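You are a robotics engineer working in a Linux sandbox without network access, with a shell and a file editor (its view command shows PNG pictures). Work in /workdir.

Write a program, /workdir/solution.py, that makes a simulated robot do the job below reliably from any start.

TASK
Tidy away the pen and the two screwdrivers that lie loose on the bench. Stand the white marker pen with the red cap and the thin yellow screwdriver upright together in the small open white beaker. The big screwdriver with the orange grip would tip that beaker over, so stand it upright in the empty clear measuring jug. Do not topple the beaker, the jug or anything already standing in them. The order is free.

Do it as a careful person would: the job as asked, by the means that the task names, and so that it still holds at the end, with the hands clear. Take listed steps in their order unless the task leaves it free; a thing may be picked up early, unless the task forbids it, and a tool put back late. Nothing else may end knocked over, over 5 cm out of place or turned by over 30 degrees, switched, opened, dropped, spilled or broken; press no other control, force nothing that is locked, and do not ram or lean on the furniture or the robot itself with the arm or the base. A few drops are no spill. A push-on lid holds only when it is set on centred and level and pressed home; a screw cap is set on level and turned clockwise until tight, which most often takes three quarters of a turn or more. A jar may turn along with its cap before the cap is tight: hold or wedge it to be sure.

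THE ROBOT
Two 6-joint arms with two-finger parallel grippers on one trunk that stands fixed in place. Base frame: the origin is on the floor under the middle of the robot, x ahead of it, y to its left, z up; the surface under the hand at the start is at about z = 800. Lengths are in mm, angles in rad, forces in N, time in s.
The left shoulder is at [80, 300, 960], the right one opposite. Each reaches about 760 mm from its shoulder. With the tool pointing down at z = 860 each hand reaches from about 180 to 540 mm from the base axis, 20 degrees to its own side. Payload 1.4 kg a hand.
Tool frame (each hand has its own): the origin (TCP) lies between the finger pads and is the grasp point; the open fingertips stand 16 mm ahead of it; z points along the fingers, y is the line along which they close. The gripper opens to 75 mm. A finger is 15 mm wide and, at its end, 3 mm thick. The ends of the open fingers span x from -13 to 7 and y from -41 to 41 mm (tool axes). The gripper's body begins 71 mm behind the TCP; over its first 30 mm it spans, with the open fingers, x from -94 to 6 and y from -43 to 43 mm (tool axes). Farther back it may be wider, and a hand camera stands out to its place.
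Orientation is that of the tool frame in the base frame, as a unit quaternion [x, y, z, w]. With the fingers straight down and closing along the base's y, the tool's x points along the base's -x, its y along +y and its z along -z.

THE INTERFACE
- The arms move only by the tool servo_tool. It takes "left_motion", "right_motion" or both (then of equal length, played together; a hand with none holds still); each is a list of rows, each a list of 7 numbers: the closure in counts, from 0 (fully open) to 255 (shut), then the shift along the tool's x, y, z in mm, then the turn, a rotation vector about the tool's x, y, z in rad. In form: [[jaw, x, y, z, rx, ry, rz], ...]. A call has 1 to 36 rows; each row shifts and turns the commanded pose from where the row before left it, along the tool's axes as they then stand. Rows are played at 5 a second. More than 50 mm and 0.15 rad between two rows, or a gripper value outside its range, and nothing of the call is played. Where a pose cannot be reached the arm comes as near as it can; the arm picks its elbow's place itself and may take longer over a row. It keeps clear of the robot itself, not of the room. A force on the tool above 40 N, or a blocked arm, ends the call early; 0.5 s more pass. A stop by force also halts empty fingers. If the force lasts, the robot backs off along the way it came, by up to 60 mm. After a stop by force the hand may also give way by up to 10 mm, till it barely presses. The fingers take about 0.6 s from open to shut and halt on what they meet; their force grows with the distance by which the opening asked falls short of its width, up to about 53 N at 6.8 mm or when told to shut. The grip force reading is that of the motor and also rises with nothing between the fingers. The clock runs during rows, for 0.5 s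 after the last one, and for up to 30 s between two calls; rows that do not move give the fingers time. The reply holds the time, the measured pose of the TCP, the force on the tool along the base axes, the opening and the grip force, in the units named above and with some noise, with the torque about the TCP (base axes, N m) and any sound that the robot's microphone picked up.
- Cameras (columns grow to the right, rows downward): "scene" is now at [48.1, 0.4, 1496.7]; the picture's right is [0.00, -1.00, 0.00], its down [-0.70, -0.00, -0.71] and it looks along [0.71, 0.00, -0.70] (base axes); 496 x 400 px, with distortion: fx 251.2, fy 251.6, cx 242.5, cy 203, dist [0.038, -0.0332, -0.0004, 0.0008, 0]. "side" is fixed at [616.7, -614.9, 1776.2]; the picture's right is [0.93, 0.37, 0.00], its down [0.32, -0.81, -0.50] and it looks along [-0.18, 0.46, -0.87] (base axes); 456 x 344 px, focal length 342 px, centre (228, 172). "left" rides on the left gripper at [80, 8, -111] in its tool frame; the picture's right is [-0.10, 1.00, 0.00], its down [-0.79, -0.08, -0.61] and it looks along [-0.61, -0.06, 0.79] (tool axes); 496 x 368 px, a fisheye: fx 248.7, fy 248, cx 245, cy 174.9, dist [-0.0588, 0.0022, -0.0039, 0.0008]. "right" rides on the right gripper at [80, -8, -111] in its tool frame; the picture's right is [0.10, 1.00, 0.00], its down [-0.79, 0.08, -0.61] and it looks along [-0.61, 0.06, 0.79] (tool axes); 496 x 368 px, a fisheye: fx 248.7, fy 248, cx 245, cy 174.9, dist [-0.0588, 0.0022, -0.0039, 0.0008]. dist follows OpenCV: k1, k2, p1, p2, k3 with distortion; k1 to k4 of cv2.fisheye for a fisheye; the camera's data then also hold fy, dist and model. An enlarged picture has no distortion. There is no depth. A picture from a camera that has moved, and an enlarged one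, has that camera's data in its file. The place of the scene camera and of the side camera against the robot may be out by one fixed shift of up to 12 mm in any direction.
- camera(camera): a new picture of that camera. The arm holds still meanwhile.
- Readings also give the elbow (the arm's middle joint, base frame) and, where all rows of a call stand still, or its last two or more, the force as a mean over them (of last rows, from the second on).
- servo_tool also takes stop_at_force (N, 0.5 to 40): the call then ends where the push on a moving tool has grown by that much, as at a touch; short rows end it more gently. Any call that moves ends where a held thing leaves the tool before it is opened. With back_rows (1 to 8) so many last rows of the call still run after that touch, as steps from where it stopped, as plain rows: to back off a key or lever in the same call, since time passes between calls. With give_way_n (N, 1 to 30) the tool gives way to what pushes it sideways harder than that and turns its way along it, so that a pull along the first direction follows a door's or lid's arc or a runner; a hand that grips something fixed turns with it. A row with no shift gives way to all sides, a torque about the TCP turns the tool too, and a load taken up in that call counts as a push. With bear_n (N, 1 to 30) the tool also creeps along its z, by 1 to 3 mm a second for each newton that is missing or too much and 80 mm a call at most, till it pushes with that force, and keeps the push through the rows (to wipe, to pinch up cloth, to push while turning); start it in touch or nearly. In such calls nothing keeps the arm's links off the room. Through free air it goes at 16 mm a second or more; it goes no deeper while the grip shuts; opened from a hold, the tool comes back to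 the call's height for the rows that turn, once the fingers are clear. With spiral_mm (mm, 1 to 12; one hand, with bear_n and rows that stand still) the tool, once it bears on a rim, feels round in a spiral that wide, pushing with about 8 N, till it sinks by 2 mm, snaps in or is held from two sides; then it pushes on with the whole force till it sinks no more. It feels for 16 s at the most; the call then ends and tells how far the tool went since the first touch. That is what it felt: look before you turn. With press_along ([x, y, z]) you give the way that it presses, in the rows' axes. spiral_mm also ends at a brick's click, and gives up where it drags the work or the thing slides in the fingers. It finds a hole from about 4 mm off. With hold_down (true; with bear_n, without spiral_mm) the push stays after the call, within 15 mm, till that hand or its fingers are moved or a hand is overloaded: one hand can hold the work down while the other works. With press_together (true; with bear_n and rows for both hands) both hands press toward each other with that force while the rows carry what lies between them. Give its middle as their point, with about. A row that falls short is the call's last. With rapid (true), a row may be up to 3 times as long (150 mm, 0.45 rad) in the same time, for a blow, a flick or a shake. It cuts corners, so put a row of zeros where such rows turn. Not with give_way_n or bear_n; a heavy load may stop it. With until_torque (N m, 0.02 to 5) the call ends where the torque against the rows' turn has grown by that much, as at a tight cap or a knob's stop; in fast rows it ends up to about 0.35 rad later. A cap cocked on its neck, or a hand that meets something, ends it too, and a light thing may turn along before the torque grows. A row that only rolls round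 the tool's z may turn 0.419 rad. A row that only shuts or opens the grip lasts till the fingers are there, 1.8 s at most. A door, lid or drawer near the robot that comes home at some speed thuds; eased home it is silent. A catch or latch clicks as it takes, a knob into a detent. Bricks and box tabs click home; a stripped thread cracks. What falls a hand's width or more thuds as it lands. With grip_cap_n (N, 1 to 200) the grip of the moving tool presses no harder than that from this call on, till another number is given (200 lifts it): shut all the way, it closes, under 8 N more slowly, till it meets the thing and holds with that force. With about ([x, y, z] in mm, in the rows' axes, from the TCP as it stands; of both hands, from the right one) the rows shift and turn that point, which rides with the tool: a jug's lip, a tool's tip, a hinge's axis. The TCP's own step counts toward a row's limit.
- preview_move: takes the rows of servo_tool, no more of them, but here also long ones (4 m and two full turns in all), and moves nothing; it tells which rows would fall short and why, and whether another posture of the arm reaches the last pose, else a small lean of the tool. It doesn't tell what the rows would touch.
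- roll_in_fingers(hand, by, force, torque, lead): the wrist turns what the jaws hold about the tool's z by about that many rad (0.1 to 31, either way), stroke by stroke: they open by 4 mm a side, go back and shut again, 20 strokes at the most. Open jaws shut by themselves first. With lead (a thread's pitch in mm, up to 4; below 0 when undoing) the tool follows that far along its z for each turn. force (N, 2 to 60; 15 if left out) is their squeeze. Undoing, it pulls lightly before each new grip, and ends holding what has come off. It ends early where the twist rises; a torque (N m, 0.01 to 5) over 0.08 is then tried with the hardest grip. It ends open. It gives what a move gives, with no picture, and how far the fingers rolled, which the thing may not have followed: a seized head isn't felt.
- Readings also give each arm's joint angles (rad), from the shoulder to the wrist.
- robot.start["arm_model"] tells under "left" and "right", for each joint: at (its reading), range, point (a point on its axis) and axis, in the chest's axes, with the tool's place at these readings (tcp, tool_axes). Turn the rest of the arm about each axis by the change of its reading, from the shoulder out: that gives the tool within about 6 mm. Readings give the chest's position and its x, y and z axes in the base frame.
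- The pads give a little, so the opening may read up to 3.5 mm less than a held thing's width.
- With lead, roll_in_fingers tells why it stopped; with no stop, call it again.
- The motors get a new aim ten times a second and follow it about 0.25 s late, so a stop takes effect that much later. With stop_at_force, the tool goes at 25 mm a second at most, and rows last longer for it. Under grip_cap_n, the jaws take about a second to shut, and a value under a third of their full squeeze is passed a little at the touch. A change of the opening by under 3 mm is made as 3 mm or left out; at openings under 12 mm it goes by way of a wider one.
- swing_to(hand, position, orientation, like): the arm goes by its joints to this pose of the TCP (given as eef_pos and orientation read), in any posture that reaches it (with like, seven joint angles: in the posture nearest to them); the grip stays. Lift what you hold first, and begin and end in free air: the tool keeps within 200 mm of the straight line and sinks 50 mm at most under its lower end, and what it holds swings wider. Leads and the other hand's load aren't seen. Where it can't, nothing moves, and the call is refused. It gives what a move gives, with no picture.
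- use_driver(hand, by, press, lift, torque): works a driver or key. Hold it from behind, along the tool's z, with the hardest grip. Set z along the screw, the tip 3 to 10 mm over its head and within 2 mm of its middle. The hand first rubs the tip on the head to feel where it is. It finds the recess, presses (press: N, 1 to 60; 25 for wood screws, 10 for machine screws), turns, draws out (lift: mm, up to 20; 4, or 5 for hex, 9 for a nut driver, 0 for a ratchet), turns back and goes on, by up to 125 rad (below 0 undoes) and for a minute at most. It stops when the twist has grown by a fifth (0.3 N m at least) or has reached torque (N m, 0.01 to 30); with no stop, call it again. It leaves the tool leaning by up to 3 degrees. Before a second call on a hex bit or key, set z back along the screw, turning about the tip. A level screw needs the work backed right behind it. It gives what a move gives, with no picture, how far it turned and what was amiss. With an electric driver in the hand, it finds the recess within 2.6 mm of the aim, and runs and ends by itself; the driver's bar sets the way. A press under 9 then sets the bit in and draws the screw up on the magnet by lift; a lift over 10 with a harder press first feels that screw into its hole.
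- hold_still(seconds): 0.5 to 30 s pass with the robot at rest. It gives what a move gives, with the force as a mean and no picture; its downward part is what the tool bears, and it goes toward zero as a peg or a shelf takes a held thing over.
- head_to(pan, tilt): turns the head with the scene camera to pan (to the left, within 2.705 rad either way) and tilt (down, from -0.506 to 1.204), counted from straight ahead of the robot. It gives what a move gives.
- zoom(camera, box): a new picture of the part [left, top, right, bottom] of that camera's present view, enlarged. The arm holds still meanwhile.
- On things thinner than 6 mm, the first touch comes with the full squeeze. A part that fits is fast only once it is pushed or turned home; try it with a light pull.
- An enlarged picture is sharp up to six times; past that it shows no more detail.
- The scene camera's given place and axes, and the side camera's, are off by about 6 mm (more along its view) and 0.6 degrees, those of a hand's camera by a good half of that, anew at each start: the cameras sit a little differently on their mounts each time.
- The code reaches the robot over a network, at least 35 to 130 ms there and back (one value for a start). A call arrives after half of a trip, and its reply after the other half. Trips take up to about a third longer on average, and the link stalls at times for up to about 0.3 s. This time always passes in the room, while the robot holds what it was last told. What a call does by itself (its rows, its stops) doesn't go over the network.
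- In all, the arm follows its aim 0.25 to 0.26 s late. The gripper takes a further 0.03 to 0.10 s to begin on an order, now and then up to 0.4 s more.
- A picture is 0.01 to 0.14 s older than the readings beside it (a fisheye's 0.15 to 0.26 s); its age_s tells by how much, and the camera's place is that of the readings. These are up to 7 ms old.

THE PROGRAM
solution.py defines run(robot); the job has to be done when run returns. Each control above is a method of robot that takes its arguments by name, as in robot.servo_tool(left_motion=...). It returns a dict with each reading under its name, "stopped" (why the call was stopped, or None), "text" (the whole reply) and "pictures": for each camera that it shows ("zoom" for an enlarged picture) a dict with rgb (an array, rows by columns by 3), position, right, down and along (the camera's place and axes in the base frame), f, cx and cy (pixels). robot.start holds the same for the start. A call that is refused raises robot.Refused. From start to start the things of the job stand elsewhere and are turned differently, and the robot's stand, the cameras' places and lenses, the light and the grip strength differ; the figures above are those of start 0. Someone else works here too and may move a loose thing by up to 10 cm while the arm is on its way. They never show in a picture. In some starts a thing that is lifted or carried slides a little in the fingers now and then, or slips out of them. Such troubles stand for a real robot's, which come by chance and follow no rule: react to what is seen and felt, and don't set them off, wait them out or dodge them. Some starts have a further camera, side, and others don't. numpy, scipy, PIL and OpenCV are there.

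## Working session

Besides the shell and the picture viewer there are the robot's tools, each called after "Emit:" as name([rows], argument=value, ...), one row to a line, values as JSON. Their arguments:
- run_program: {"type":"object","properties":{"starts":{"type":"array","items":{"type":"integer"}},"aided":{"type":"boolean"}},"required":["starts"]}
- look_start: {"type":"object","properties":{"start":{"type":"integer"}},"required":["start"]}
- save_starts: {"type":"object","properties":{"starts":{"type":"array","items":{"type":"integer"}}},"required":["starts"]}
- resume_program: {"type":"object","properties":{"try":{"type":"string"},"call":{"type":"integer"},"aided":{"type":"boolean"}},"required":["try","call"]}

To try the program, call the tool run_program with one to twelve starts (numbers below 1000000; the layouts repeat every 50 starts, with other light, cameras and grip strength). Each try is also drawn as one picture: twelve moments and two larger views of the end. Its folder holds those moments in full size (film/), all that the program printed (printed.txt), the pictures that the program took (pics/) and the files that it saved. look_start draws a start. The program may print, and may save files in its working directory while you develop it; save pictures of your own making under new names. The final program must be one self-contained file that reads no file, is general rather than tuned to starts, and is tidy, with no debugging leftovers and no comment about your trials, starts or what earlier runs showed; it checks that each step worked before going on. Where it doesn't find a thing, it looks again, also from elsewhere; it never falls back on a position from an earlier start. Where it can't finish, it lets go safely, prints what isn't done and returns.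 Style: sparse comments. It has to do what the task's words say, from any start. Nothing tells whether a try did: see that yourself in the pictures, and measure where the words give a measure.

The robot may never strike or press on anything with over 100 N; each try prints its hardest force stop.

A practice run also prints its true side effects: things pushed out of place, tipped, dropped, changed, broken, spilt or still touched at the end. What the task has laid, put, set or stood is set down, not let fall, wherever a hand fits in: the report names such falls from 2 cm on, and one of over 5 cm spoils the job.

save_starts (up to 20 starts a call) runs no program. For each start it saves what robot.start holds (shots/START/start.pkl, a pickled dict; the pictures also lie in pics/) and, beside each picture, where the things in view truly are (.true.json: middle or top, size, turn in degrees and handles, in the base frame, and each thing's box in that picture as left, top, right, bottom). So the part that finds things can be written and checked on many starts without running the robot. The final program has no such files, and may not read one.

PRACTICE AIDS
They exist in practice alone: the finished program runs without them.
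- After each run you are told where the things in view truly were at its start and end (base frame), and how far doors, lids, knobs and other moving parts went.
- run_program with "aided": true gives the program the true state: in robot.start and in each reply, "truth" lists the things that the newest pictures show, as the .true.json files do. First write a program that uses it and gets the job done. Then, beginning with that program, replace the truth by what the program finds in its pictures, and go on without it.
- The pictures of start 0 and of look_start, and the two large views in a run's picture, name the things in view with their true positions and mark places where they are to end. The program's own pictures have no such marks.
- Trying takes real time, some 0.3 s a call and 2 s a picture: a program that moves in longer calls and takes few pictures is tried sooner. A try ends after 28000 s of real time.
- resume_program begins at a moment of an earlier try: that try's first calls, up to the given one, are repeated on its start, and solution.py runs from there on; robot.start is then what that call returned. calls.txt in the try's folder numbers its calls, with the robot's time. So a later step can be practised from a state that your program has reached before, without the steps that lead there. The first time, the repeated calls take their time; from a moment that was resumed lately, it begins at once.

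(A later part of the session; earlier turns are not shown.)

```bash
cd /workdir/dev; cat p1_geom.py
```

```text
"""Stand a marker pen and a thin screwdriver in a beaker, and a big screwdriver in a jug."""
from collections import Counter
from contextlib import suppress
from copy import copy
from dataclasses import dataclass, replace
from functools import cached_property
from itertools import product

import cv2
import numpy as np
from scipy import ndimage
from scipy.spatial.transform import Rotation

BENCH = 800.0
UP = np.array([0.0, 0.0, 1.0])
LEVEL = np.eye(3)[:2]
SIDE = {"left": 1.0, "right": -1.0}
OTHER = {"left": "right", "right": "left"}
rad = np.radians


class Setback(Exception):
    """A step did not work out; the job may be taken up again after a fresh look."""


def unit(v):
    v = np.asarray(v, float)
    return v / np.linalg.norm(v, axis=-1, keepdims=True)


def level(angle):
    angle = np.asarray(angle, float)
    return np.stack([np.cos(angle), np.sin(angle), np.zeros_like(angle)], -1)


def turn(rotvec):
    return Rotation.from_rotvec(rotvec).as_matrix()


def turn_between(a, b):
    """The least rotation that takes direction a to direction b."""
    normal = np.cross(a, b)
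    size = np.linalg.norm(normal)
    return turn(normal / max(size, 1e-9) * np.arctan2(size, a @ b))


def angle_between(R0, R1):
    return Rotation.from_matrix(R0.T @ R1).magnitude()


def segment_distance(points, a, b):
    t = np.clip((points - a) @ (b - a) / ((b - a) @ (b - a)), 0, 1)
    return np.linalg.norm(points - a - t[..., None] * (b - a), axis=-1)


# ---------------------------------------------------------------- the things

COLOUR_WEIGHT = {"red": 1.0, "yellow": 1.0, "orange": 1.0, "white": 0.7, "black": 0.5, "steel": 0.45, "shade": 1.5}


@dataclass(frozen=True)
class Shape:
    """A long round thing: sections of one colour, each with its outline as (distance from the tip, radius)."""
    name: str
    sections: tuple
    grip: float  # where it is held, from the end that goes down
    goes_in: str
    either_end: bool = False
    turned: bool = False

    @cached_property
    def outline(self):
        return np.array([point for _, points in self.sections for point in points], float)

    @property
    def length(self):
        return self.outline[-1, 0]

    @property
    def radius(self):
        return self.outline[:, 1].max()

    @property
    def patch(self):
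        """The colour that is easiest to find, and where its middle lies."""
        colour, outline = max(self.sections, key=lambda s: (s[1][-1][0] - s[1][0][0]) * COLOUR_WEIGHT[s[0]] ** 3)
        return colour, (outline[0][0] + outline[-1][0]) / 2

    def radius_at(self, s):
        return np.interp(s, *self.outline.T)

    def seen_through_haze(self):
        """Behind a clear wall, steel shows only as a dark line."""
        return replace(self, sections=tuple(("shade" if c == "steel" else c, points) for c, points in self.sections))

    def reversed(self):
        return replace(self, turned=not self.turned, sections=tuple(
            (colour, tuple((self.length - s, r) for s, r in points[::-1])) for colour, points in self.sections[::-1]))


PEN = Shape("marker pen", (("red", ((0, 7.3), (1, 8.3), (9, 8.3))),
                           ("white", ((9, 8.5), (86.5, 8.5))),
                           ("red", ((89, 9), (130, 9), (135, 6)))), 108, "beaker", either_end=True)
THIN = Shape("thin screwdriver", (("steel", ((0, 0.8), (7, 1.6), (50, 1.6))),
                                  ("yellow", ((50, 2.5), (58, 5.4), (127, 5.4), (129, 4)))), 105, "beaker")
BIG = Shape("big screwdriver", (("steel", ((0, 1.5), (6, 3), (97.5, 3))),
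                                ("orange", ((97.5, 7), (100.5, 11.5), (107, 12.4), (120, 12))),
                                ("black", ((120, 12), (140, 16), (165, 16.5), (179.5, 16.5))),
                                ("orange", ((179.5, 16.5), (190, 16.2), (197, 13), (203, 5)))), 172, "jug")
SHAPES = (PEN, THIN, BIG)


@dataclass
class Rod:
    shape: Shape
    tip: np.ndarray
    axis: np.ndarray  # from the tip toward the other end

    def at(self, s):
        return self.tip + np.multiply.outer(s, self.axis)

    def moved(self, P, R=np.eye(3)):
        return Rod(self.shape, P + R @ self.tip, R @ self.axis)

    def relative_to(self, P, R):
        return Rod(self.shape, R.T @ (self.tip - P), R.T @ self.axis)

    @property
    def pinch(self):
        """For a rod given in the tool frame: how far from its tip the fingers hold it."""
        return -self.tip[0] / self.axis[0]

    def reversed(self):
        return Rod(self.shape.reversed(), self.at(self.shape.length), -self.axis)

    def balls(self):
        s = np.linspace(2, self.shape.length - 2, 18)
        return self.at(s), self.shape.radius_at(s)

    def distance(self, points):
        s = np.clip((points - self.tip) @ self.axis, 0, self.shape.length)
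        radius = np.maximum(self.shape.radius_at(s - 6), self.shape.radius_at(s + 6))
        return np.linalg.norm(points - self.at(s), axis=-1) - radius


@dataclass
class Vessel:
    name: str
    colour: str
    height: float
    foot_radius: float
    rim_radius: float
    floor: float
    wall: float
    foot: np.ndarray = None
    handle: np.ndarray = None  # level direction of the handle; the spout is opposite

    @property
    def rim(self):
        return self.foot + self.height * UP

    @property
    def depth(self):
        return self.height - self.floor

    @property
    def clear(self):
        return self.colour == "haze"

    def moved(self, by):
        return replace(self, foot=self.foot + by)

    def radius_at(self, z):
        return np.interp(z - BENCH, [0, self.height], [self.foot_radius, self.rim_radius])

    def corners(self):
        ring = self.rim_radius * level(np.arange(8) * np.pi / 4)
        return np.vstack([self.foot + ring, self.rim + ring])

    def balls(self):
        heights = np.arange(0.2, 1, 0.3) * self.height
        return self.foot + heights[:, None] * UP, self.radius_at(BENCH + heights)

    def holds(self, rod):
        return rod.axis[2] > 0.7 and self.distance(rod.tip[None])[0] < 0

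    def room(self, points):
        """Distance of points from the inner wall; unlimited above the rim."""
        free = self.radius_at(points[:, 2]) - self.wall - np.hypot(*(points - self.foot)[:, :2].T)
        return free + np.maximum(points[:, 2] - self.rim[2], 0) * 2

    def distance(self, points):
        out = np.hypot(*(points - self.foot)[:, :2].T) - self.radius_at(points[:, 2])
        over = points[:, 2] - self.rim[2]
        d = np.hypot(np.maximum(out, 0), np.maximum(over, 0)) + np.minimum(np.maximum(out, over), 0)
        if self.handle is not None:
            knee = self.rim + 94 * self.handle - 18 * UP
            for a, b in ((knee - 40 * self.handle, knee), (knee, knee - 95 * UP),
                         (self.rim - 8 * UP, self.rim - 8 * UP - 66 * self.handle)):
                d = np.minimum(d, segment_distance(points, a, b) - 9)
        return d


BEAKER = Vessel("beaker", "white", 68, 22, 24, floor=3, wall=2)
JUG = Vessel("jug", "haze", 145, 49, 60, floor=11, wall=3)


# ---------------------------------------------------------------- the arm

BASE = np.array([60.0, 300.0, 960.0])  # of the left arm; the right one is its mirror image
SHOULDER, UPPER_ARM, FOREARM, ELBOW_BEND, WRIST_LINK = 20.0, 264.0, 252.3, 0.2402, 73.9
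WRIST_TO_TCP = np.array([44.0, 0.0, 166.3])
JOINT_MIN = np.array([-2.58, -1.53, 0.40, -1.535, 0.035, -2.059])
JOINT_MAX = np.array([3.01, 2.05, 3.05, 1.535, 3.106, 2.059])
PARKED = np.array([-1.1, 0.22, 1.43, 1.35, np.pi / 2, 0.0])
FULL_OPENING = 75.0
HAND_CAMERA = np.array([80.0, 0.0, -111.0])


def mirror(hand):
    return np.diag([1.0, SIDE[hand], 1.0])


def forward(hand, q):
    """Tool position and axes for these joint angles, and balls that cover the arm's links."""
    out, across = level(-q[0]), level(np.pi / 2 - q[0])

    def pitched(angle):
        return np.sin(angle) * out + np.cos(angle) * UP

    elbow = BASE + SHOULDER * out + UPPER_ARM * pitched(q[1])
    knuckle = elbow + FOREARM * pitched(q[1] + q[2] - ELBOW_BEND)
    link, hinge = pitched(q[1:4].sum()), pitched(q[1:4].sum() - np.pi / 2)
    wrist = knuckle + WRIST_LINK * link
    z = np.sin(q[4]) * link - np.cos(q[4]) * across
    x = np.sin(q[5]) * np.cross(z, hinge) - np.cos(q[5]) * hinge
    R, M = np.c_[x, np.cross(z, x), z], mirror(hand)
    links = np.array([wrist + 45 * hinge, knuckle + 25 * hinge, knuckle]
                     + [knuckle + t * (elbow - knuckle) for t in (0.25, 0.5, 0.75, 1)])
    return M @ (wrist + R @ WRIST_TO_TCP), M @ R @ M, links @ M


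def inverse(hand, P, R):
    """Joint angles (elbow up) for a tool pose, or None beyond the arm's length."""
    M = mirror(hand)
    R = M @ R @ M
    wrist = M @ P - R @ WRIST_TO_TCP - BASE
    heading = np.arctan2(wrist[1], wrist[0])
    out, across = level(heading), level(heading + np.pi / 2)
    x, z = R[:, 0], R[:, 2]
    pitch = np.arctan2(z @ out, z[2]) % (2 * np.pi)
    r = wrist @ out - SHOULDER - WRIST_LINK * np.sin(pitch)
    h = wrist[2] - WRIST_LINK * np.cos(pitch)
    cosine = (r * r + h * h - UPPER_ARM ** 2 - FOREARM ** 2) / (2 * UPPER_ARM * FOREARM)
    if abs(cosine) > 1:
        return None
    bend = np.arccos(cosine)
    lift = np.arctan2(r, h) - np.arctan2(FOREARM * np.sin(bend), UPPER_ARM + FOREARM * cosine)
    hinge = np.sin(pitch) * UP - np.cos(pitch) * out
    return np.array([-heading, lift, bend + ELBOW_BEND, pitch - lift - bend - ELBOW_BEND,
                     np.arccos(np.clip(-z @ across, -1, 1)), np.arctan2(x @ np.cross(z, hinge), -x @ hinge)])


def joint_margin(q):
    return -1.0 if q is None else min((q - JOINT_MIN).min(), (JOINT_MAX - q).min())


def hand_balls(hand, opening):
    """Balls in the tool frame that cover the gripper, wider far from the TCP, where the pose is less sure."""
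    outline = [(6, 16), (6, 2), (6, -15), (6, -35), (6, -55), (6, -71), (-7, 16), (-14, 8), (-22, 0), (-31, -9),
               (-41, -19), (-58, -37), (-73, -47), (-88, -57), (-98, -71), (-8, -5), (-20, -30), (-45, -60)]
    balls = [(x, side * (opening / 2 + 1.5 + thick * (16 - z)), z, 1.5)
             for x, z in outline for side in (-1, 1) for thick in (0.07, 0.36)]
    balls += [(x, y, -88, 17) for x in (-86, -60, -34, -8) for y in (-34, 0, 34)]
    balls += [(-44, 0, -130, 32), (-44, 0, -166, 38), (83, 8 * SIDE[hand], -118, 18)]
    balls += [(x, 4 * SIDE[hand], -120, 9) for x in (10, 30, 50)]
    balls = np.array(balls)
    reach = np.linalg.norm(balls[:, :3], axis=1)
    return balls[:, :3], balls[:, 3] + np.clip(0.07 * (reach - 20), 0, 10)


def arm_balls(hand, q, opening):
    P, R, links = forward(hand, q)
    centres, radii = hand_balls(hand, opening)
    return np.vstack([P + centres @ R.T, links]), np.r_[radii, np.full(len(links), 48.0)]


def tool_axes(to_tip, ahead, slant):
    """Tool axes for holding a rod: the fingers point 'ahead', slanted toward its tip, the camera on the tip's side."""
    ahead = unit(ahead - (ahead @ to_tip) * to_tip)
    z = np.sin(slant) * to_tip + np.cos(slant) * ahead
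    x = np.cos(slant) * to_tip - np.sin(slant) * ahead
    return np.c_[x, np.cross(z, x), z]


class Arm:
    """Moves one hand, and keeps track of the pose it was last told."""

    def __init__(self, robot, hand):
        self.robot, self.hand = robot, hand
        self.take_reading(robot.start)
        self.aim = self.P, self.R
        self.opening = self.width
        self.held = None  # the rod in the fingers, in the tool frame
        self.droop = 0.0  # how much lower the hand was last seen to be than it reads

    def take_reading(self, reply):
        self.P = np.array(reply[self.hand + "_eef_pos"], float)
        self.R = Rotation.from_quat(reply[self.hand + "_orientation"]).as_matrix()
        self.q = np.delete(np.array(reply[self.hand + "_joint angles"], float), 2)
        self.width = float(reply[self.hand + "_width"])

    def balls(self):
        return arm_balls(self.hand, self.q, self.width)

    def follow(self, poses):
        closure = float(np.clip(255 * (1 - self.opening / FULL_OPENING), 0, 255))
        for first in range(0, len(poses), 36):
            rows = []
            for P, R in poses[first:first + 36]:
                P0, R0 = self.aim
                rows.append([closure, *map(float, R0.T @ (P - P0)),
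                             *map(float, Rotation.from_matrix(R0.T @ R).as_rotvec())])
                self.aim = P, R
            reply = self.robot.servo_tool(**{self.hand + "_motion": rows})
            self.take_reading(reply)
            if reply["stopped"] or "out of reach" in reply["text"]:
                self.aim = self.P, self.R
                raise Setback(f"the {self.hand} arm was held up: {reply['stopped'] or 'out of reach'}")

    def glide(self, pose_at, step):
        """Follows pose_at(0..1) with a soft start and end, in rows of at most about 'step' mm."""
        probe = [pose_at(t) for t in np.linspace(0, 1, 13)]
        longest = max(max(np.linalg.norm(b[0] - a[0]), 330 * angle_between(a[1], b[1]))
                      for a, b in zip(probe, probe[1:]))
        n = int(np.ceil(12 * longest * np.pi / 2 / step)) or 1
        self.follow([pose_at((1 - np.cos(np.pi * k / n)) / 2) for k in range(1, n + 1)])

    def straight(self, P, R=None, step=25):
        P0, R0 = self.aim
        spin = np.zeros(3) if R is None else Rotation.from_matrix(R @ R0.T).as_rotvec()
        self.glide(lambda t: (P0 + t * (P - P0), turn(t * spin) @ R0), step)

    def shift(self, by, step=25):
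        self.straight(self.aim[0] + by, step=step)

    def swing(self, q, step=40):
        q0 = inverse(self.hand, *self.aim)
        if q0 is None:
            self.straight(*forward(self.hand, self.q)[:2])
            q0 = self.q
        self.glide(lambda t: forward(self.hand, q0 + t * (q - q0))[:2], step)

    def settle(self, P, within, goes=6):
        """The joints are soft and sticky: aims off until the reading is at P."""
        for _ in range(goes):
            error = P - self.P
            if np.linalg.norm(error) < within or np.linalg.norm(self.aim[0] + error - P) > 25:
                break
            self.shift(error)

    def descend(self, P, way=UP, stop=-18):
        """Goes down the line through P until the arm stalls or is down to 'stop'. Heights are counted from P."""
        sunk, free = [], True
        for _ in range(45):
            height = self.P[2] - P[2]
            if height < stop + 1.5 or (len(sunk) > 2 and sunk[-1] + sunk[-2] < 2.2):
                break
            step = min(np.clip(height - 7, 4, 14) if free else 4, max(height - stop, 3))
            aside = P + height * way / way[2] - self.P
            self.shift(0.7 * free * aside - step * way / way[2], 12)
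            sunk.append(height + P[2] - self.P[2])
            free = sunk[-1] > 0.5 * step
        return self.P[2] - P[2]

    def rise(self, by):
        """Goes straight up, so far or as far as the arm reaches."""
        heights = [h for h in np.linspace(0, by, 6) if joint_margin(inverse(self.hand, self.P + h * UP, self.R)) > 0.02]
        self.shift((max(heights, default=0) + self.P[2] - self.aim[0][2]) * UP, 14)

    def rest(self):
        self.follow([self.aim])

    def set_opening(self, opening):
        self.opening = float(opening)
        self.follow([self.aim] * 4)

    def let_go(self, opening):
        self.set_opening(opening)
        self.held = None

    @property
    def loaded(self):
        return self.held is not None and self.width > 4

    @property
    def parked(self):
        return np.abs(self.q - PARKED).max() < 0.15
```

```bash
cd /workdir/dev; cat p2_see.py
```

```text
# ---------------------------------------------------------------- pictures

MAT_CHROMA = np.array([0.47, 0.15], np.float32)


def ramp(x, zero, one):
    return np.clip((x - zero) / (one - zero), 0, 1)


class Picture:
    """A picture as soft maps of the colours that matter, to be read at points in space."""

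    def __init__(self, data, shift=0.0):
        self.data = data
        self.eye = np.array(data["position"], float) + shift
        self.axes = np.array([data["right"], data["down"], data["along"]], float)
        self.height, self.width = data["rgb"].shape[:2]

    @cached_property
    def maps(self):
        light = np.log(cv2.GaussianBlur(self.data["rgb"].astype(np.float32), (0, 0), 0.8) + 6)
        chroma = light[..., [0, 2]] - light[..., [1]]
        value = light.mean(2)
        mat = (np.abs(chroma - MAT_CHROMA).max(2) < 0.17) & (value > 3)
        if mat.mean() > 0.04:
            chroma -= np.median(chroma[mat], axis=0) - MAT_CHROMA
            value -= np.median(value[mat])
        else:
            value -= np.log(55)
        red, blue = chroma[..., 0], chroma[..., 1]
        vivid = np.hypot(red, blue)
        grey = ramp(vivid, 0.36, 0.16)
        maps = {
            "mat": ramp(np.hypot(red - MAT_CHROMA[0], blue - MAT_CHROMA[1]), 0.24, 0.12),
            "red": ramp(red, 0.62, 0.98) * ramp(blue, -0.75, -0.45),
            "yellow": ramp(blue, -0.35, -0.95) * ramp(red, 0.46, 0.32) * ramp(red, -0.2, 0),
            "orange": ramp(blue, -0.05, -0.42) * ramp(red, 0.33, 0.45) * ramp(red, 1.1, 0.9),
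            "white": grey * ramp(value, 0.05, 0.5),
            "black": grey * ramp(value, 0.45, 0.1),
            "steel": ramp(vivid, 0.45, 0.2),
            "haze": ramp(red, 0.44, 0.3) * ramp(red, 0.02, 0.1) * ramp(np.abs(blue - 0.3 * red), 0.16, 0.08),
            "teal": ramp(red, -0.2, -0.4) * ramp(np.abs(blue), 0.25, 0.15),
            "dull": -vivid,
            "gleam": ramp(cv2.morphologyEx(value, cv2.MORPH_TOPHAT, np.ones((7, 7))), 0.02, 0.15),
            "shade": ramp(cv2.morphologyEx(value, cv2.MORPH_BLACKHAT, np.ones((13, 13))), 0.03, 0.18),
        }
        return {name: m.astype(np.float32) for name, m in maps.items()}

    def posed(self, eye, axes):
        """The same picture with its camera at another pose, or at one pose for each row of points."""
        other = copy(self)
        other.eye, other.axes, other.maps = eye, axes, self.maps
        return other

    def project(self, points):
        x, y, z = np.moveaxis((points - self.eye) @ self.axes.swapaxes(-1, -2), -1, 0)
        data, k = self.data, self.data.get("dist")
        if data.get("model") == "fisheye":
            r = np.hypot(x, y) + 1e-9
            t = np.minimum(np.arctan2(r, z), 1.4)
            scale = t * (1 + t * t * (k[0] + t * t * (k[1] + t * t * (k[2] + t * t * k[3])))) / r
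        else:
            scale = 1 / np.maximum(z, 1e-3)
            if k is not None:
                r2 = np.minimum((x * x + y * y) * scale ** 2, 1.7)
                scale = scale * (1 + k[0] * r2 + k[1] * r2 * r2)
        return data["cx"] + data["f"] * x * scale, data["cy"] + data.get("fy", data["f"]) * y * scale

    def read(self, colour, points):
        """The colour's map at points (rows by columns by 3), and which of them are in view."""
        u, v = self.project(points)
        seen = (u >= 0) & (u <= self.width - 1) & (v >= 0) & (v <= self.height - 1)
        u, v = (np.where(seen, c, 0).astype(np.float32) for c in (u, v))
        return cv2.remap(self.maps[colour], u, v, cv2.INTER_LINEAR) * seen, seen

    def contrast(self, colour, inside, outside):
        (a, seen_a), (b, seen_b) = self.read(colour, inside), self.read(colour, outside)
        return (a - b) * (seen_a & seen_b), seen_a & seen_b

    def box(self, points, pad, most=5.5):
        """A box to enlarge, at most so many times, that holds these points."""
        uv = np.array(self.project(np.asarray(points))).T
        low, high, size = uv.min(0) - pad, uv.max(0) + pad, np.array([self.width, self.height])
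        span = size * np.clip(((high - low) / size).max(), 1 / most, 0.9)
        corner = np.clip((low + high - span) / 2, 0, size - span)
        return [int(c) for c in (*corner, *(corner + span))]


def climb(score, spread, rounds=8, first=1500):
    """Cross-entropy search round zero; score(offsets, slack) judges edges 'slack' mm to either side."""
    rng = np.random.default_rng(0)
    trials = rng.normal(size=(first, len(spread)))
    trials[0] = 0
    for slack in np.geomspace(3.5, 1.0, rounds):
        merit = score(trials * spread, slack) - 0.004 * (trials ** 2).sum(1)
        elite = trials[np.argsort(-merit)[:24]]
        cover = 1.5 * np.cov(elite.T) + 1e-5 * np.eye(len(spread))
        trials = np.vstack([elite, elite[rng.integers(12, size=300)]
                            + 0.6 * rng.multivariate_normal(np.zeros(len(spread)), cover, 300)])
    return elite[:6].mean(0) * spread


def rod_evidence(picture, shape, tips, axes, slack, spans=None):
    """How well rods at these poses match a picture (up to 1), and the share of the evidence that is in view."""
    normal = unit(np.cross(axes, tips - picture.eye))
    distance = np.linalg.norm(np.cross(axes, tips - picture.eye), axis=1)[:, None]
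    foot = ((picture.eye - tips) * axes).sum(1)[:, None]

    def slope(s):
        return (s - foot) / distance

    def points(s, aside):
        return tips[:, None] + (s + 0 * foot)[..., None] * axes[:, None] + aside[None, :, None] * normal[:, None]

    def used(s):
        return np.any([(a <= s) & (s <= b) for a, b in spans or [(0, shape.length)]], axis=0)

    total, in_view, whole = 0.0, 0.0, 0.0
    for k, (colour, outline) in enumerate(shape.sections):
        along, radii = np.array(outline, float).T
        s = np.repeat(np.linspace(along[0] + 3, along[-1] - 3, int((along[-1] - along[0]) / 8) + 2), 2)
        side = np.resize([-1.0, 1.0], len(s))
        r = np.interp(s, along, radii)
        within = np.maximum(r - slack, 0)
        pairs = [(points(s + np.sqrt(r * r - within ** 2) * slope(s), side * within), points(s, side * (r + slack)),
                  used(s) * np.sqrt(along[-1] - along[0]) / len(s))]
        for end, way in ((0, -1), (-1, 1)):
            painted = 0 <= k + way < len(shape.sections) and shape.sections[k + way][1][-1 - end][1] > 0.8 * radii[end]
            if painted:
                edge = along[end] + radii[end] * slope(along[end])
            else:
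                edge = way * np.max(way * along + radii * np.abs(slope(along)), axis=1, keepdims=True)
            steps = way * np.array([1, 2.5]) * slack * np.hypot(1, slope(along[end]))
            pairs.append((points(edge - steps, np.zeros(2)), points(edge + steps, np.zeros(2)),
                          used(along[end]) * np.full(2, 0.3 if colour == "steel" else 0.8)))
        inside, outside = (np.concatenate([p[i] for p in pairs], axis=1) for i in (0, 1))
        weights = np.concatenate([p[2] for p in pairs]) * COLOUR_WEIGHT[colour]
        contrast, seen = picture.contrast(colour, inside, outside)
        total, in_view, whole = total + contrast @ weights, in_view + seen @ weights, whole + weights.sum()
    return total / whole, in_view / whole


def fit_rod(pictures, guess, pivot, shifts, turns, spans=None, penalty=None):
    """Fits a rod near a guess. Shifts and turns about its pivot are vectors, as long as the doubt along them."""
    shifts, turns = np.reshape(shifts, (-1, 3)), np.reshape(turns, (-1, 3))

    def poses(offsets):
        axes = Rotation.from_rotvec(offsets[:, len(shifts):] @ turns).apply(guess.axis)
        return guess.at(pivot) + offsets[:, :len(shifts)] @ shifts - pivot * axes, axes

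    def score(offsets, slack):
        tips, axes = poses(offsets)
        merit = sum(rod_evidence(picture, guess.shape, tips, axes, slack, spans)[0] for picture in pictures)
        return merit - penalty(tips, axes) if penalty else merit

    tips, axes = poses(climb(score, np.ones(len(shifts) + len(turns)))[None])
    evidence, in_view = np.mean([rod_evidence(p, guess.shape, tips, axes, 2.2, spans) for p in pictures], axis=0)
    return Rod(guess.shape, tips[0], axes[0]), evidence[0] / max(in_view[0], 0.5)


def fit_lying(picture, guess, doubt):
    """A hand's camera is near enough to tell the rod's height as well."""
    shifts = np.diag([doubt, doubt, 9.0]) if picture.data.get("model") == "fisheye" else doubt * LEVEL
    return fit_rod([picture], guess, 0.6 * guess.shape.length, shifts, rad(doubt / 2) * UP)


def best_fit(fits):
    return max(fits, key=lambda fit: fit[1], default=(None, 0.0))


def fit_either_way(picture, guess, doubt):
    flipped = Rod(guess.shape, guess.at(2 * guess.shape.patch[1]), -guess.axis)
    return best_fit(fit_lying(picture, rod, doubt) for rod in (guess, flipped))


def fit_standing(pictures, guess, vessel):
    shape = guess.shape
    s = np.array([2.0, vessel.depth - 2])

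    def through_wall(tips, axes):
        room = vessel.room((tips[:, None] + s[:, None] * axes[:, None]).reshape(-1, 3)).reshape(-1, 2)
        return 0.02 * np.maximum(shape.radius_at(s) - room - vessel.wall, 0).sum(1)

    seen_from = 0 if vessel.clear else vessel.height
    upright = Rod(shape, vessel.foot + vessel.floor * UP, UP)
    return best_fit(fit_rod(pictures, rod, 0, doubt * vessel.foot_radius * LEVEL, rad(lean) * LEVEL,
                            [(seen_from, shape.length)], through_wall)
                    for rod, doubt, lean in ((guess, 0.2, 9), (upright, 0.5, 20)))


def fit_held(pictures, guess, pinch, vessel, doubt):
    """Fits a rod that is held over or in a vessel, leaving out what the fingers and the vessel hide."""
    shape, sunk = guess.shape, vessel.rim[2] - guess.tip[2]
    if vessel.clear and sunk > 0:
        guess, sunk = replace(guess, shape=shape.seen_through_haze()), 0
    shifts = doubt * (np.eye(3) if len(pictures) > 1 else LEVEL)
    rod, quality = fit_rod(pictures, guess, pinch, shifts, rad(doubt / 3) * LEVEL,
                           [(sunk, pinch - 14), (pinch + 10, shape.length)])
    return replace(rod, shape=shape), quality


def bench_grid(step):
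    x, y = np.meshgrid(np.arange(200, 900, step), np.arange(-800, 800, step), indexing="ij")
    return np.stack([x, y, np.full(x.shape, BENCH)], -1).astype(float)


def distinct_best(merit, places, count):
    """Indices of the highest merits that lie well apart."""
    chosen = []
    for i in np.argsort(-merit)[:2000]:
        if merit[i] > 0.15 and all(np.linalg.norm(places[i] - places[j]) > 50 for j in chosen):
            chosen.append(i)
            if len(chosen) == count:
                break
    return chosen


def search_rod(picture, shape):
    """Likely places of a rod lying on the bench, with their quality."""
    colour, middle = shape.patch
    grid = bench_grid(4.0) + shape.radius * UP
    hue = picture.read(colour, grid)[0]
    mat = ndimage.uniform_filter(picture.read("mat", grid)[0], 17)
    depth = ndimage.distance_transform_edt(hue > 0.5)
    likely = (depth > 0) & (depth >= ndimage.maximum_filter(depth, 3)) & (depth * 4 < shape.radius + 8)
    places = grid[likely][np.argsort(-mat[likely])[:500]]
    if not len(places):
        return []
    axes = np.tile(level(rad(np.arange(0, 360, 7.5))), (len(places), 1))
    places = np.repeat(places, 48, axis=0)
    merit = rod_evidence(picture, shape, places - middle * axes, axes, 3.5)[0]
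    return [fit_either_way(picture, Rod(shape, places[i] - middle * axes[i], axes[i]), 7)
            for i in distinct_best(merit, places, 3)]


def vessel_evidence(picture, vessel, feet, slack):
    """How well the outline of a vessel standing at these places matches a picture (up to 1)."""
    slack = slack * vessel.rim_radius / 24
    rays = feet[:, None] - picture.eye
    far = np.arctan2(rays[..., 1], rays[..., 0])
    angle = np.r_[np.linspace(-1.4, 1.4, 12), np.pi + np.linspace(-1.4, 1.4, 14), np.repeat([-1, 1], 8) * np.pi / 2]
    height = np.r_[np.ones(12), np.zeros(14), np.tile(np.linspace(0.1, 0.9, 8), 2)] * vessel.height
    radius = vessel.radius_at(BENCH + height)[:, None]
    centres, outward = feet[:, None] + height[:, None] * UP, level(far + angle)
    inside, outside = centres + (radius - slack) * outward, centres + (radius + slack) * outward
    return picture.contrast(vessel.colour, inside, outside)[0].mean(1)


def rim_evidence(picture, vessel, feet, slack):
    """How well the bright line of a clear vessel's rim matches a picture."""
    centres, outward = feet[:, None] + vessel.height * UP, level(rad(np.arange(0, 360, 8)))
    on, outside = (centres + (vessel.rim_radius + by) * outward for by in (-1, 2.5 * slack + 2))
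    return picture.contrast("gleam", on, outside)[0].mean(1)


def vessel_merit(picture, vessel, feet, slack):
    merit = vessel_evidence(picture, vessel, feet, slack)
    return merit + 1.5 * rim_evidence(picture, vessel, feet, slack) if vessel.clear else merit


def fit_vessel(picture, guess, doubt=8.0):
    def feet(offsets):
        return guess.foot + offsets @ LEVEL

    offset = climb(lambda offsets, slack: vessel_merit(picture, guess, feet(offsets), slack), np.full(2, doubt))
    return replace(guess, foot=feet(offset)), vessel_evidence(picture, guess, feet(offset[None]), 2.5)[0]


def aim_camera(picture, vessel):
    """Refits the pose of a hand's camera, so that the picture shows a vessel where it is known to be."""
    def posed(offsets):
        eye = picture.eye + offsets[..., 3:] * unit(vessel.rim - picture.eye)
        axes = picture.axes @ Rotation.from_rotvec(offsets[..., :3]).as_matrix()
        return picture.posed(eye[:, None] if offsets.ndim > 1 else eye, axes)

    def score(offsets, slack):
        return vessel_merit(posed(offsets), vessel, np.tile(vessel.foot, (len(offsets), 1)), slack)

    aimed = posed(climb(score, np.r_[np.full(3, rad(3)), 8], first=4000))
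    return aimed, vessel_evidence(aimed, vessel, vessel.foot[None], 2.5)[0]


def search_vessel(picture, kind):
    """Likely places of a vessel, with their quality."""
    grid = bench_grid(4.0)
    filled = np.all([picture.read(kind.colour, grid + t * kind.height * UP)[0] > 0.3 for t in (0, 0.15)], axis=0)
    places = grid[filled][:30000]
    if not len(places):
        return []
    merit = vessel_evidence(picture, kind, places, 4.0)
    return [fit_vessel(picture, replace(kind, foot=places[i]), 4) for i in distinct_best(merit, places, 3)]


def find_handle(picture, jug):
    """The direction in which a clear bar dulls what lies behind it."""
    ways = level(rad(np.arange(0, 360, 3)))
    path = np.array([(93, h) for h in range(40, 125, 7)] + [(r, 130) for r in (68, 75, 82)], float)
    bar = jug.foot + path[:, :1] * ways[:, None] + path[:, 1:] * UP
    along = np.where(path[:, 1:] < 130, UP, ways[:, None])
    aside = 13 * unit(np.cross(along, bar - picture.eye))
    duller = np.minimum(*[picture.contrast("dull", bar, bar + side * aside)[0] for side in (-1, 1)])
    return ways[np.argmax(np.clip(duller, -0.03, 0.1).mean(1))]


class BenchMap:
    """Where the bench is, where it is bare, and where unknown things stand on it."""
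    STEP = 4.0

    def __init__(self, pictures, things):
        grid = bench_grid(self.STEP)
        self.origin = grid[0, 0]
        mat, haze, teal = (np.max([p.read(c, grid)[0] for p in pictures], axis=0) > 0.5
                           for c in ("mat", "haze", "teal"))
        rays = (pictures[0].eye - grid) / (pictures[0].eye[2] - BENCH)
        known = np.zeros_like(mat)
        for thing in things:
            for height in range(0, 150, 12):
                known |= thing.distance((grid + height * rays).reshape(-1, 3)).reshape(mat.shape) < 10
        wide = ndimage.binary_opening(mat, iterations=5)
        top = np.zeros(mat.shape, np.uint8)
        if wide.any():
            cv2.fillConvexPoly(top, cv2.convexHull(np.argwhere(wide)[:, ::-1].astype(np.int32)), 1)
        top, inner = top > 0, ndimage.binary_erosion(top, iterations=4)
        bare = ~ndimage.binary_opening(~(mat | haze | known)) & top
        flat = ndimage.binary_closing(teal | bare, iterations=2) | bare
        self.to_edge, self.to_anything, self.to_clutter = (
            self.STEP * ndimage.distance_transform_edt(m) for m in (top, bare, flat | ~inner))

    def look_up(self, field, points):
        index = np.rint((points - self.origin)[:, :2] / self.STEP).astype(int)
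        return field[tuple(np.clip(index, 0, np.array(field.shape) - 1).T)]


class View:
    """A camera that stays put: its whole picture, and fresh enlargements of it."""

    def __init__(self, robot, camera, shift=0.0):
        self.robot, self.camera, self.shift = robot, camera, shift
        self.data = robot.camera(camera=camera)["pictures"][camera]

    @property
    def whole(self):
        return Picture(self.data, self.shift)

    def enlarged(self, box):
        return Picture(self.robot.zoom(camera=self.camera, box=box)["pictures"]["zoom"], self.shift)

    def close_up(self, points, pad=12):
        return self.enlarged(self.whole.box(points, pad))

    def tiles(self):
        if self.camera != "scene":
            return [self.whole]
        size = np.tile(self.data["rgb"].shape[1::-1], 2)
        return [self.enlarged([int(c) for c in size * (left, 0.24, left + 0.435, 0.675)]) for left in (0.1, 0.465)]
```

```bash
cd /workdir/dev; cat p3_plan.py
```

```text
# ---------------------------------------------------------------- planning

HOVER = 18  # of a rod's tip over the rim
APPROACH = 50  # of the hand over a lying rod


@dataclass
class Grasp:
    hand: str
    rod: Rod
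    P: np.ndarray  # with the fingertips on the bench
    R: np.ndarray
    slant: float
    cost: float
    later_cost: float = 0.0  # of standing the rod up from this grasp
    lay_at: tuple = None  # tool pose for laying the rod down again, where it can't be stood up from this grasp

    @property
    def held(self):
        return self.rod.relative_to(self.P, self.R)

    @property
    def total(self):
        return self.cost + self.later_cost

    def following(self, rod):
        """The same grasp on the rod where it has now been seen."""
        spin = turn_between(self.rod.axis, rod.axis)
        return replace(self, rod=rod, P=rod.tip + spin @ (self.P - self.rod.tip), R=spin @ self.R)


@dataclass
class Placing:
    held: Rod  # in the tool frame
    rod: Rod  # as it stands when it is let go, counted from the vessel's foot
    way: np.ndarray  # the line along which it comes down, per mm of height
    R: np.ndarray
    cost: float

    def pose(self, foot, height):
        """Tool pose with the rod's tip so high over the floor of a vessel at 'foot'."""
        R = turn_between(self.R @ self.held.axis, self.rod.axis) @ self.R
        return foot + self.rod.tip + height * self.way - R @ self.held.tip, R


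def shortfall(value, wanted):
    return max(0.0, 1 - value / wanted) ** 2


def grasp_opening(shape):
    return 2 * shape.radius + 30


def release_opening(shape):
    return min(3.7 * shape.radius + 12, FULL_OPENING)


def grasp_pose(rod, s, slant, roll):
    """Tool pose for taking a lying rod at s from its tip, with the fingertips on the bench."""
    to_tip = -unit(rod.axis * (1, 1, 0))
    R = tool_axes(to_tip, turn(roll * to_tip) @ -UP, slant)
    tips = np.array([(x, y * (rod.shape.radius + 2), 16) for x in (-6, 6) for y in (-1, 1)])
    height = BENCH - (tips @ R[2]).min()
    centre = rod.at(s)
    return centre + R[:, 2] * (height - centre[2]) / R[2, 2], R


def hidden_share(eye, points, centres, radii):
    """The share of these points that the balls hide from an eye."""
    rays = unit(points - eye)
    along = (centres - eye) @ rays.T
    off = np.sqrt(np.maximum(((centres - eye) ** 2).sum(1)[:, None] - along ** 2, 0))
    before = (along > 0) & (along < np.linalg.norm(points - eye, axis=1))
    return np.mean((before & (off < radii[:, None] + 6)).any(0))


class World:
    """What is known to be where, and the plans that follow from it."""

    def __init__(self, arms):
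        self.arms = arms
        self.rods = {}
        self.vessels = {}
        self.keep_off = []  # room for a rod that was just let go and may lean any way
        self.bench = None
        self.eye = None

    def shift(self, by):
        self.rods = {name: rod.moved(by) for name, rod in self.rods.items()}
        self.vessels = {name: vessel.moved(by) for name, vessel in self.vessels.items()}
        self.bench.origin = self.bench.origin + by

    def standing_in(self, vessel):
        return [rod for rod in self.rods.values() if vessel.holds(rod)]

    def gap(self, hand, centres, radii, skip=()):
        """Least distance of these balls from the known things and from the other arm."""
        things = [t for name, t in {**self.rods, **self.vessels}.items() if name not in skip] + self.keep_off
        other, other_radii = self.arms[OTHER[hand]].balls()
        wide = other_radii > 8
        apart = np.linalg.norm(centres[:, None] - other[wide], axis=2) - other_radii[wide] - 15
        return (np.min([apart.min(1)] + [t.distance(centres) for t in things], axis=0) - radii).min()

    def over_clutter(self, centres, radii):
        """How far these balls may reach into the unknown things that stand on the bench."""
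        if self.bench is None:
            return 0.0
        near = self.bench.look_up(self.bench.to_clutter, centres) < radii + 8
        return np.max(BENCH + 55 - (centres[:, 2] - radii)[near], initial=0.0)

    def stance_cost(self, hand, P, R, opening, skip, least_margin=0.07):
        """Cost of having the hand at a lying rod, and of the way down to it; inf where it can't be."""
        low, high = inverse(hand, P - 6 * UP, R), inverse(hand, P + APPROACH * UP, R)
        margin = min(joint_margin(low), joint_margin(high))
        if margin < least_margin:
            return np.inf
        centres, radii = arm_balls(hand, low, opening)
        gap = min(self.gap(hand, centres + lift * UP, radii, skip) for lift in (6, 30, APPROACH))
        body = np.linalg.norm(centres - P, axis=1) > 70
        floor = (centres[body, 2] + 6 - radii[body]).min() - BENCH
        if gap < 2 or floor < 6:
            return np.inf
        return (2 * shortfall(margin, 0.25) + 5 * shortfall(gap, 20) + 2 * shortfall(floor, 22)
                + self.over_clutter(centres[body] + 6 * UP, radii[body]) / 15
                + self.over_clutter(centres[~body] + 6 * UP, radii[~body]) / 40)

    def grasps(self, rod, s, slants, rolls=(0, 6, -6, 12, -12, 18, -18, 25, -25)):
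        found = []
        for hand in SIDE:
            for slant in rad(slants):
                for roll in rolls:
                    P, R = grasp_pose(rod, s, slant, rad(roll))
                    cost = self.stance_cost(hand, P, R, grasp_opening(rod.shape), (rod.shape.name,))
                    cost += (roll / (6 + 1.2 * rod.shape.radius)) ** 2
                    if cost < np.inf:
                        found.append(Grasp(hand, rod, P, R, slant, cost))
        return sorted(found, key=lambda g: g.cost)

    def stands(self, shape):
        """Ways for a rod to stand in its vessel, leaning almost on the rim, each with its cost and its way in."""
        vessel = self.vessels[shape.goes_in]
        reach = vessel.rim_radius - vessel.wall - shape.radius_at(vessel.depth) - 3.5
        company = [rod for rod in self.standing_in(vessel) if rod.shape.name != shape.name]

        def apart(points):
            return np.min([np.full(len(points), np.inf)] + [rod.distance(points) for rod in company], axis=0)

        compass = level(rad(np.arange(0, 360, 30)))
        spots = np.vstack([np.zeros(3)] + [r * compass for r in (4, 8, 11, 14)])
        mouth = vessel.rim + spots
        entry = mouth[np.argmax(np.minimum(vessel.room(mouth), apart(mouth)))]
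        spots = spots[vessel.room(vessel.foot + spots) > shape.radius_at(3)]
        found = []
        for toward in compass:
            options = []
            for tip in vessel.foot + vessel.floor * UP + (spots if company else [(3 if shape.either_end else -2) * toward]):
                rod, way = Rod(shape, tip, unit(vessel.rim + reach * toward - tip)), (entry - tip) / vessel.depth
                centres, radii = rod.balls()
                free = min((apart(centres + h * way) - radii).min() for h in (0, 20, 40, 60))
                outward = np.degrees(np.arctan2(rod.axis @ toward, rod.axis[2]))
                lean = np.degrees(np.arccos(rod.axis[2]))
                if free > -4 and lean < 24:
                    cost = 5 * shortfall(free, 8) + 0.5 * ((outward - 10) / 8) ** 2 + ((lean - outward) / 12) ** 2
                    options.append((cost if company else 0, rod, way))
            if options:
                found.append(min(options, key=lambda option: option[0]))
        return found

    def placing(self, hand, held, like=None):
        """The best way to stand a held rod (given in the tool frame) in its vessel, or None.

        Tool axes near to 'like' are preferred.
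        """
        shape = held.shape
        vessel = self.vessels[shape.goes_in]
        own = tool_axes(-held.axis, UP, 0)
        best = None
        for stand_cost, rod, way in self.stands(shape):
            hover = (vessel.depth + HOVER) * way
            for heading in rad(np.arange(-120, 121, 12)):
                R = tool_axes(-rod.axis, level(heading), 0) @ own.T
                P = rod.tip - R @ held.tip
                low, high = inverse(hand, P, R), inverse(hand, P + hover + 12 * UP, R)
                margin = min(joint_margin(low), joint_margin(high))
                if margin < 0.1:
                    continue
                cost = stand_cost + 2 * shortfall(margin, 0.4) + 1.2 * (1 - unit(rod.axis[:2]) @ level(heading)[:2])
                cost += 0 if like is None else 1.5 * angle_between(like, R)
                if best and cost > best.cost:
                    continue
                centres, radii = arm_balls(hand, low, release_opening(shape))
                gap = min(self.gap(hand, centres + by, radii, (shape.name,)) for by in (0, hover / 2, 25 * UP))
                floor = (centres[:, 2] - radii).min() - BENCH
                if gap < 4 or floor < 8:
                    continue
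                hidden = max(hidden_share(self.eye, points, centres + hover, radii)
                             for points in (rod.at(np.linspace(0, shape.grip - 25, 8)) + hover, vessel.corners()))
                cost += (5 * shortfall(gap, 18) + 2 * shortfall(floor, 35) + self.over_clutter(centres, radii) / 15
                         + 2 * hidden + 6 * hidden ** 2)
                if not best or cost < best.cost:
                    best = Placing(held, rod.moved(-vessel.foot), way, R, cost)
        return best

    def lookouts(self, hand, vessel, rod):
        """Tool poses, best first, from which a hand's camera sees a vessel and a rod from another side than the head."""
        points = np.vstack([vessel.corners(), rod.at(np.linspace(0, rod.shape.grip - 25, 12))])
        others = [self.arms[OTHER[hand]]] + [thing for thing in self.vessels.values() if thing is not vessel]
        in_the_way = [np.concatenate(part) for part in zip(*(thing.balls() for thing in others))]
        found = []
        for heading, slope, distance in product(-SIDE[hand] * rad(np.arange(20, 111, 10)), rad([15, 25, 35, 45]),
                                                np.array([250, 320]) + vessel.height):
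            ray = np.cos(slope) * level(heading) - np.sin(slope) * UP
            eye = vessel.rim - distance * ray
            R = tool_axes(-UP, level(heading), np.arcsin(unit(eye - vessel.foot)[2]) + rad(16))
            P = eye - R @ HAND_CAMERA
            q = inverse(hand, P, R)
            if joint_margin(q) < 0.1:
                continue
            centres, radii = arm_balls(hand, q, FULL_OPENING)
            gap = min(self.gap(hand, centres, radii), (centres[:, 2] - radii).min() - BENCH - 50)
            if gap > 35:
                cost = 3 * hidden_share(eye, points, *in_the_way) + 2 * shortfall(gap, 90) + distance / 1000
                found.append((cost + 2 * (ray @ unit(vessel.rim - self.eye)) ** 2, P, R))
        return [pose for _, *pose in sorted(found, key=lambda f: f[0])]

    def direct_grasp(self, rod):
        """The best grasp from which the rod can be stood in its vessel, or None."""
        best = None
        for way in [rod, rod.reversed()] if rod.shape.either_end else [rod]:
            tried = set()
            for grasp in self.grasps(way, way.shape.grip, (5, 12, 19, 26)):
                if (grasp.hand, grasp.slant) in tried or (best and grasp.cost > best.total):
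                    continue
                tried.add((grasp.hand, grasp.slant))
                if placing := self.placing(grasp.hand, grasp.held):
                    grasp.later_cost = placing.cost + 0.5 * way.shape.turned
                    best = grasp if not best or grasp.total < best.total else best
        return best

    def places_to_lay(self, rod, pivot):
        """Free places on the bench from which the rod can be stood up, best first, as (cost, offset, spin)."""
        shape = rod.shape
        placings = {hand: [self.placing(hand, rod.relative_to(*grasp_pose(rod, shape.grip, rad(slant), 0)))
                           for slant in (5, 19)] for hand in SIDE}
        later = {hand: min((p.cost for p in found if p), default=np.inf) for hand, found in placings.items()}
        places = []
        for shift in [np.array([x, y, 0.0]) for x in range(-160, 161, 40) for y in range(-320, 321, 40)]:
            for yaw in rad(np.arange(-180, 180, 20)):
                spin = turn(yaw * UP)
                offset = pivot + shift - spin @ pivot
                laid = rod.moved(offset, spin)
                centres, radii = laid.balls()
                bare = np.min(self.bench.look_up(self.bench.to_anything, centres) - radii)
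                for hand in SIDE if bare > 20 else ():
                    margin = joint_margin(inverse(hand, *grasp_pose(laid, shape.grip, rad(12), 0)))
                    if margin > 0.12 and (room := min(bare, self.gap(hand, centres, radii, (shape.name,)))) > 20:
                        cost = 6 * shortfall(room, 75) + 2 * shortfall(margin, 0.35) + np.linalg.norm(shift) / 250
                        places.append((later[hand], cost + 0.05 * abs(yaw), offset, spin))
        return [place[1:] for place in sorted(places, key=lambda p: p[0] + p[1]) if place[0] < np.inf]

    def turning_grasp(self, rod):
        """A grasp that lays the rod down again where it can be taken for standing it up, or None."""
        shape = rod.shape
        s = shape.grip - 0.13 * shape.length
        slants = (-20, -10, 0, 10, 20, 30)
        grasps = [replace(g, cost=g.cost + 2 * g.slant ** 2)
                  for g in self.grasps(rod, s, slants) + self.grasps(rod.reversed(), shape.length - s, slants)]
        grasps = [g for hand in SIDE for g in sorted((g for g in grasps if g.hand == hand), key=lambda g: g.cost)[:9]]
        best, checks = None, 0
        for cost, offset, spin in self.places_to_lay(rod, rod.at(s)) if grasps else ():
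            options = [replace(g, lay_at=(offset + spin @ g.P, spin @ g.R)) for g in grasps]
            for g in options:
                g.later_cost = cost + self.stance_cost(g.hand, *g.lay_at, grasp_opening(shape), (shape.name,))
            grasp = min(options, key=lambda g: g.total)
            if grasp.total < (best.total if best else np.inf):
                checks += 1
                if after := self.direct_grasp(rod.moved(offset, spin)):
                    grasp.later_cost += after.total
                    best = grasp if not best or grasp.total < best.total else best
            if checks > (5 if best else 20):
                break
        return best

    def route(self, hand, start, goal, opening, held=None):
        """Joint-space waypoints from start to goal that keep the arm and its load clear."""
        skip = (held.shape.name,) if held else ()

        def gap_at(q):
            centres, radii = arm_balls(hand, q, opening)
            if held:
                more, more_radii = held.moved(*forward(hand, q)[:2]).balls()
                centres, radii = np.vstack([centres, more]), np.r_[radii, more_radii]
            return min(self.gap(hand, centres, radii, skip), (centres[:, 2] - radii).min() - BENCH - 10,
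                       30 - self.over_clutter(centres, radii) / 2)

        ends = [(q, gap_at(q)) for q in (start, goal)]

        def lack(stops, bearable):
            """By how much the way misses the gap that is wanted, which grows from either end."""
            worst = 0.0
            for a, b in zip(stops, stops[1:]):
                for q in np.linspace(a, b, int(np.abs(b - a).max() / 0.04) + 2):
                    wanted = min(22, *(gap - 3 + 50 * np.abs(q - end).max() for end, gap in ends))
                    gap = gap_at(q)
                    worst = max(worst, wanted - gap, np.inf if gap < min(wanted - 2, 4) else 0)
                    if worst >= bearable:
                        return worst
            return worst

        def detours():
            yield []
            for by in (0.12, 0.25, 0.4, 0.6, 0.85):
                a, b = (q + by * np.array([0, -0.6, -0.4, 0.3, 0, 0]) for q in (start, goal))
                yield from ([(a + b) / 2], [a], [b], [a, b], [a, np.r_[a[0], b[1:]], b], [a, np.r_[b[0], a[1:]], b])
            rng = np.random.default_rng(0)
            for spread in np.linspace(0.1, 0.5, 120):
                yield [q + spread * (rng.normal(size=6) * 0.6 - (0, 0.5, 0.3, 0, 0, 0)) for q in (start, goal)]

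        best, least = None, np.inf
        for via in detours():
            stops = [start, *(np.clip(q, JOINT_MIN + 0.08, JOINT_MAX - 0.08) for q in via), goal]
            if (worst := lack(stops, least)) < least:
                best, least = stops[1:], worst
                if least < 3:
                    break
        if best is None:
            raise Setback(f"no clear way for the {hand} arm")
        return best
```

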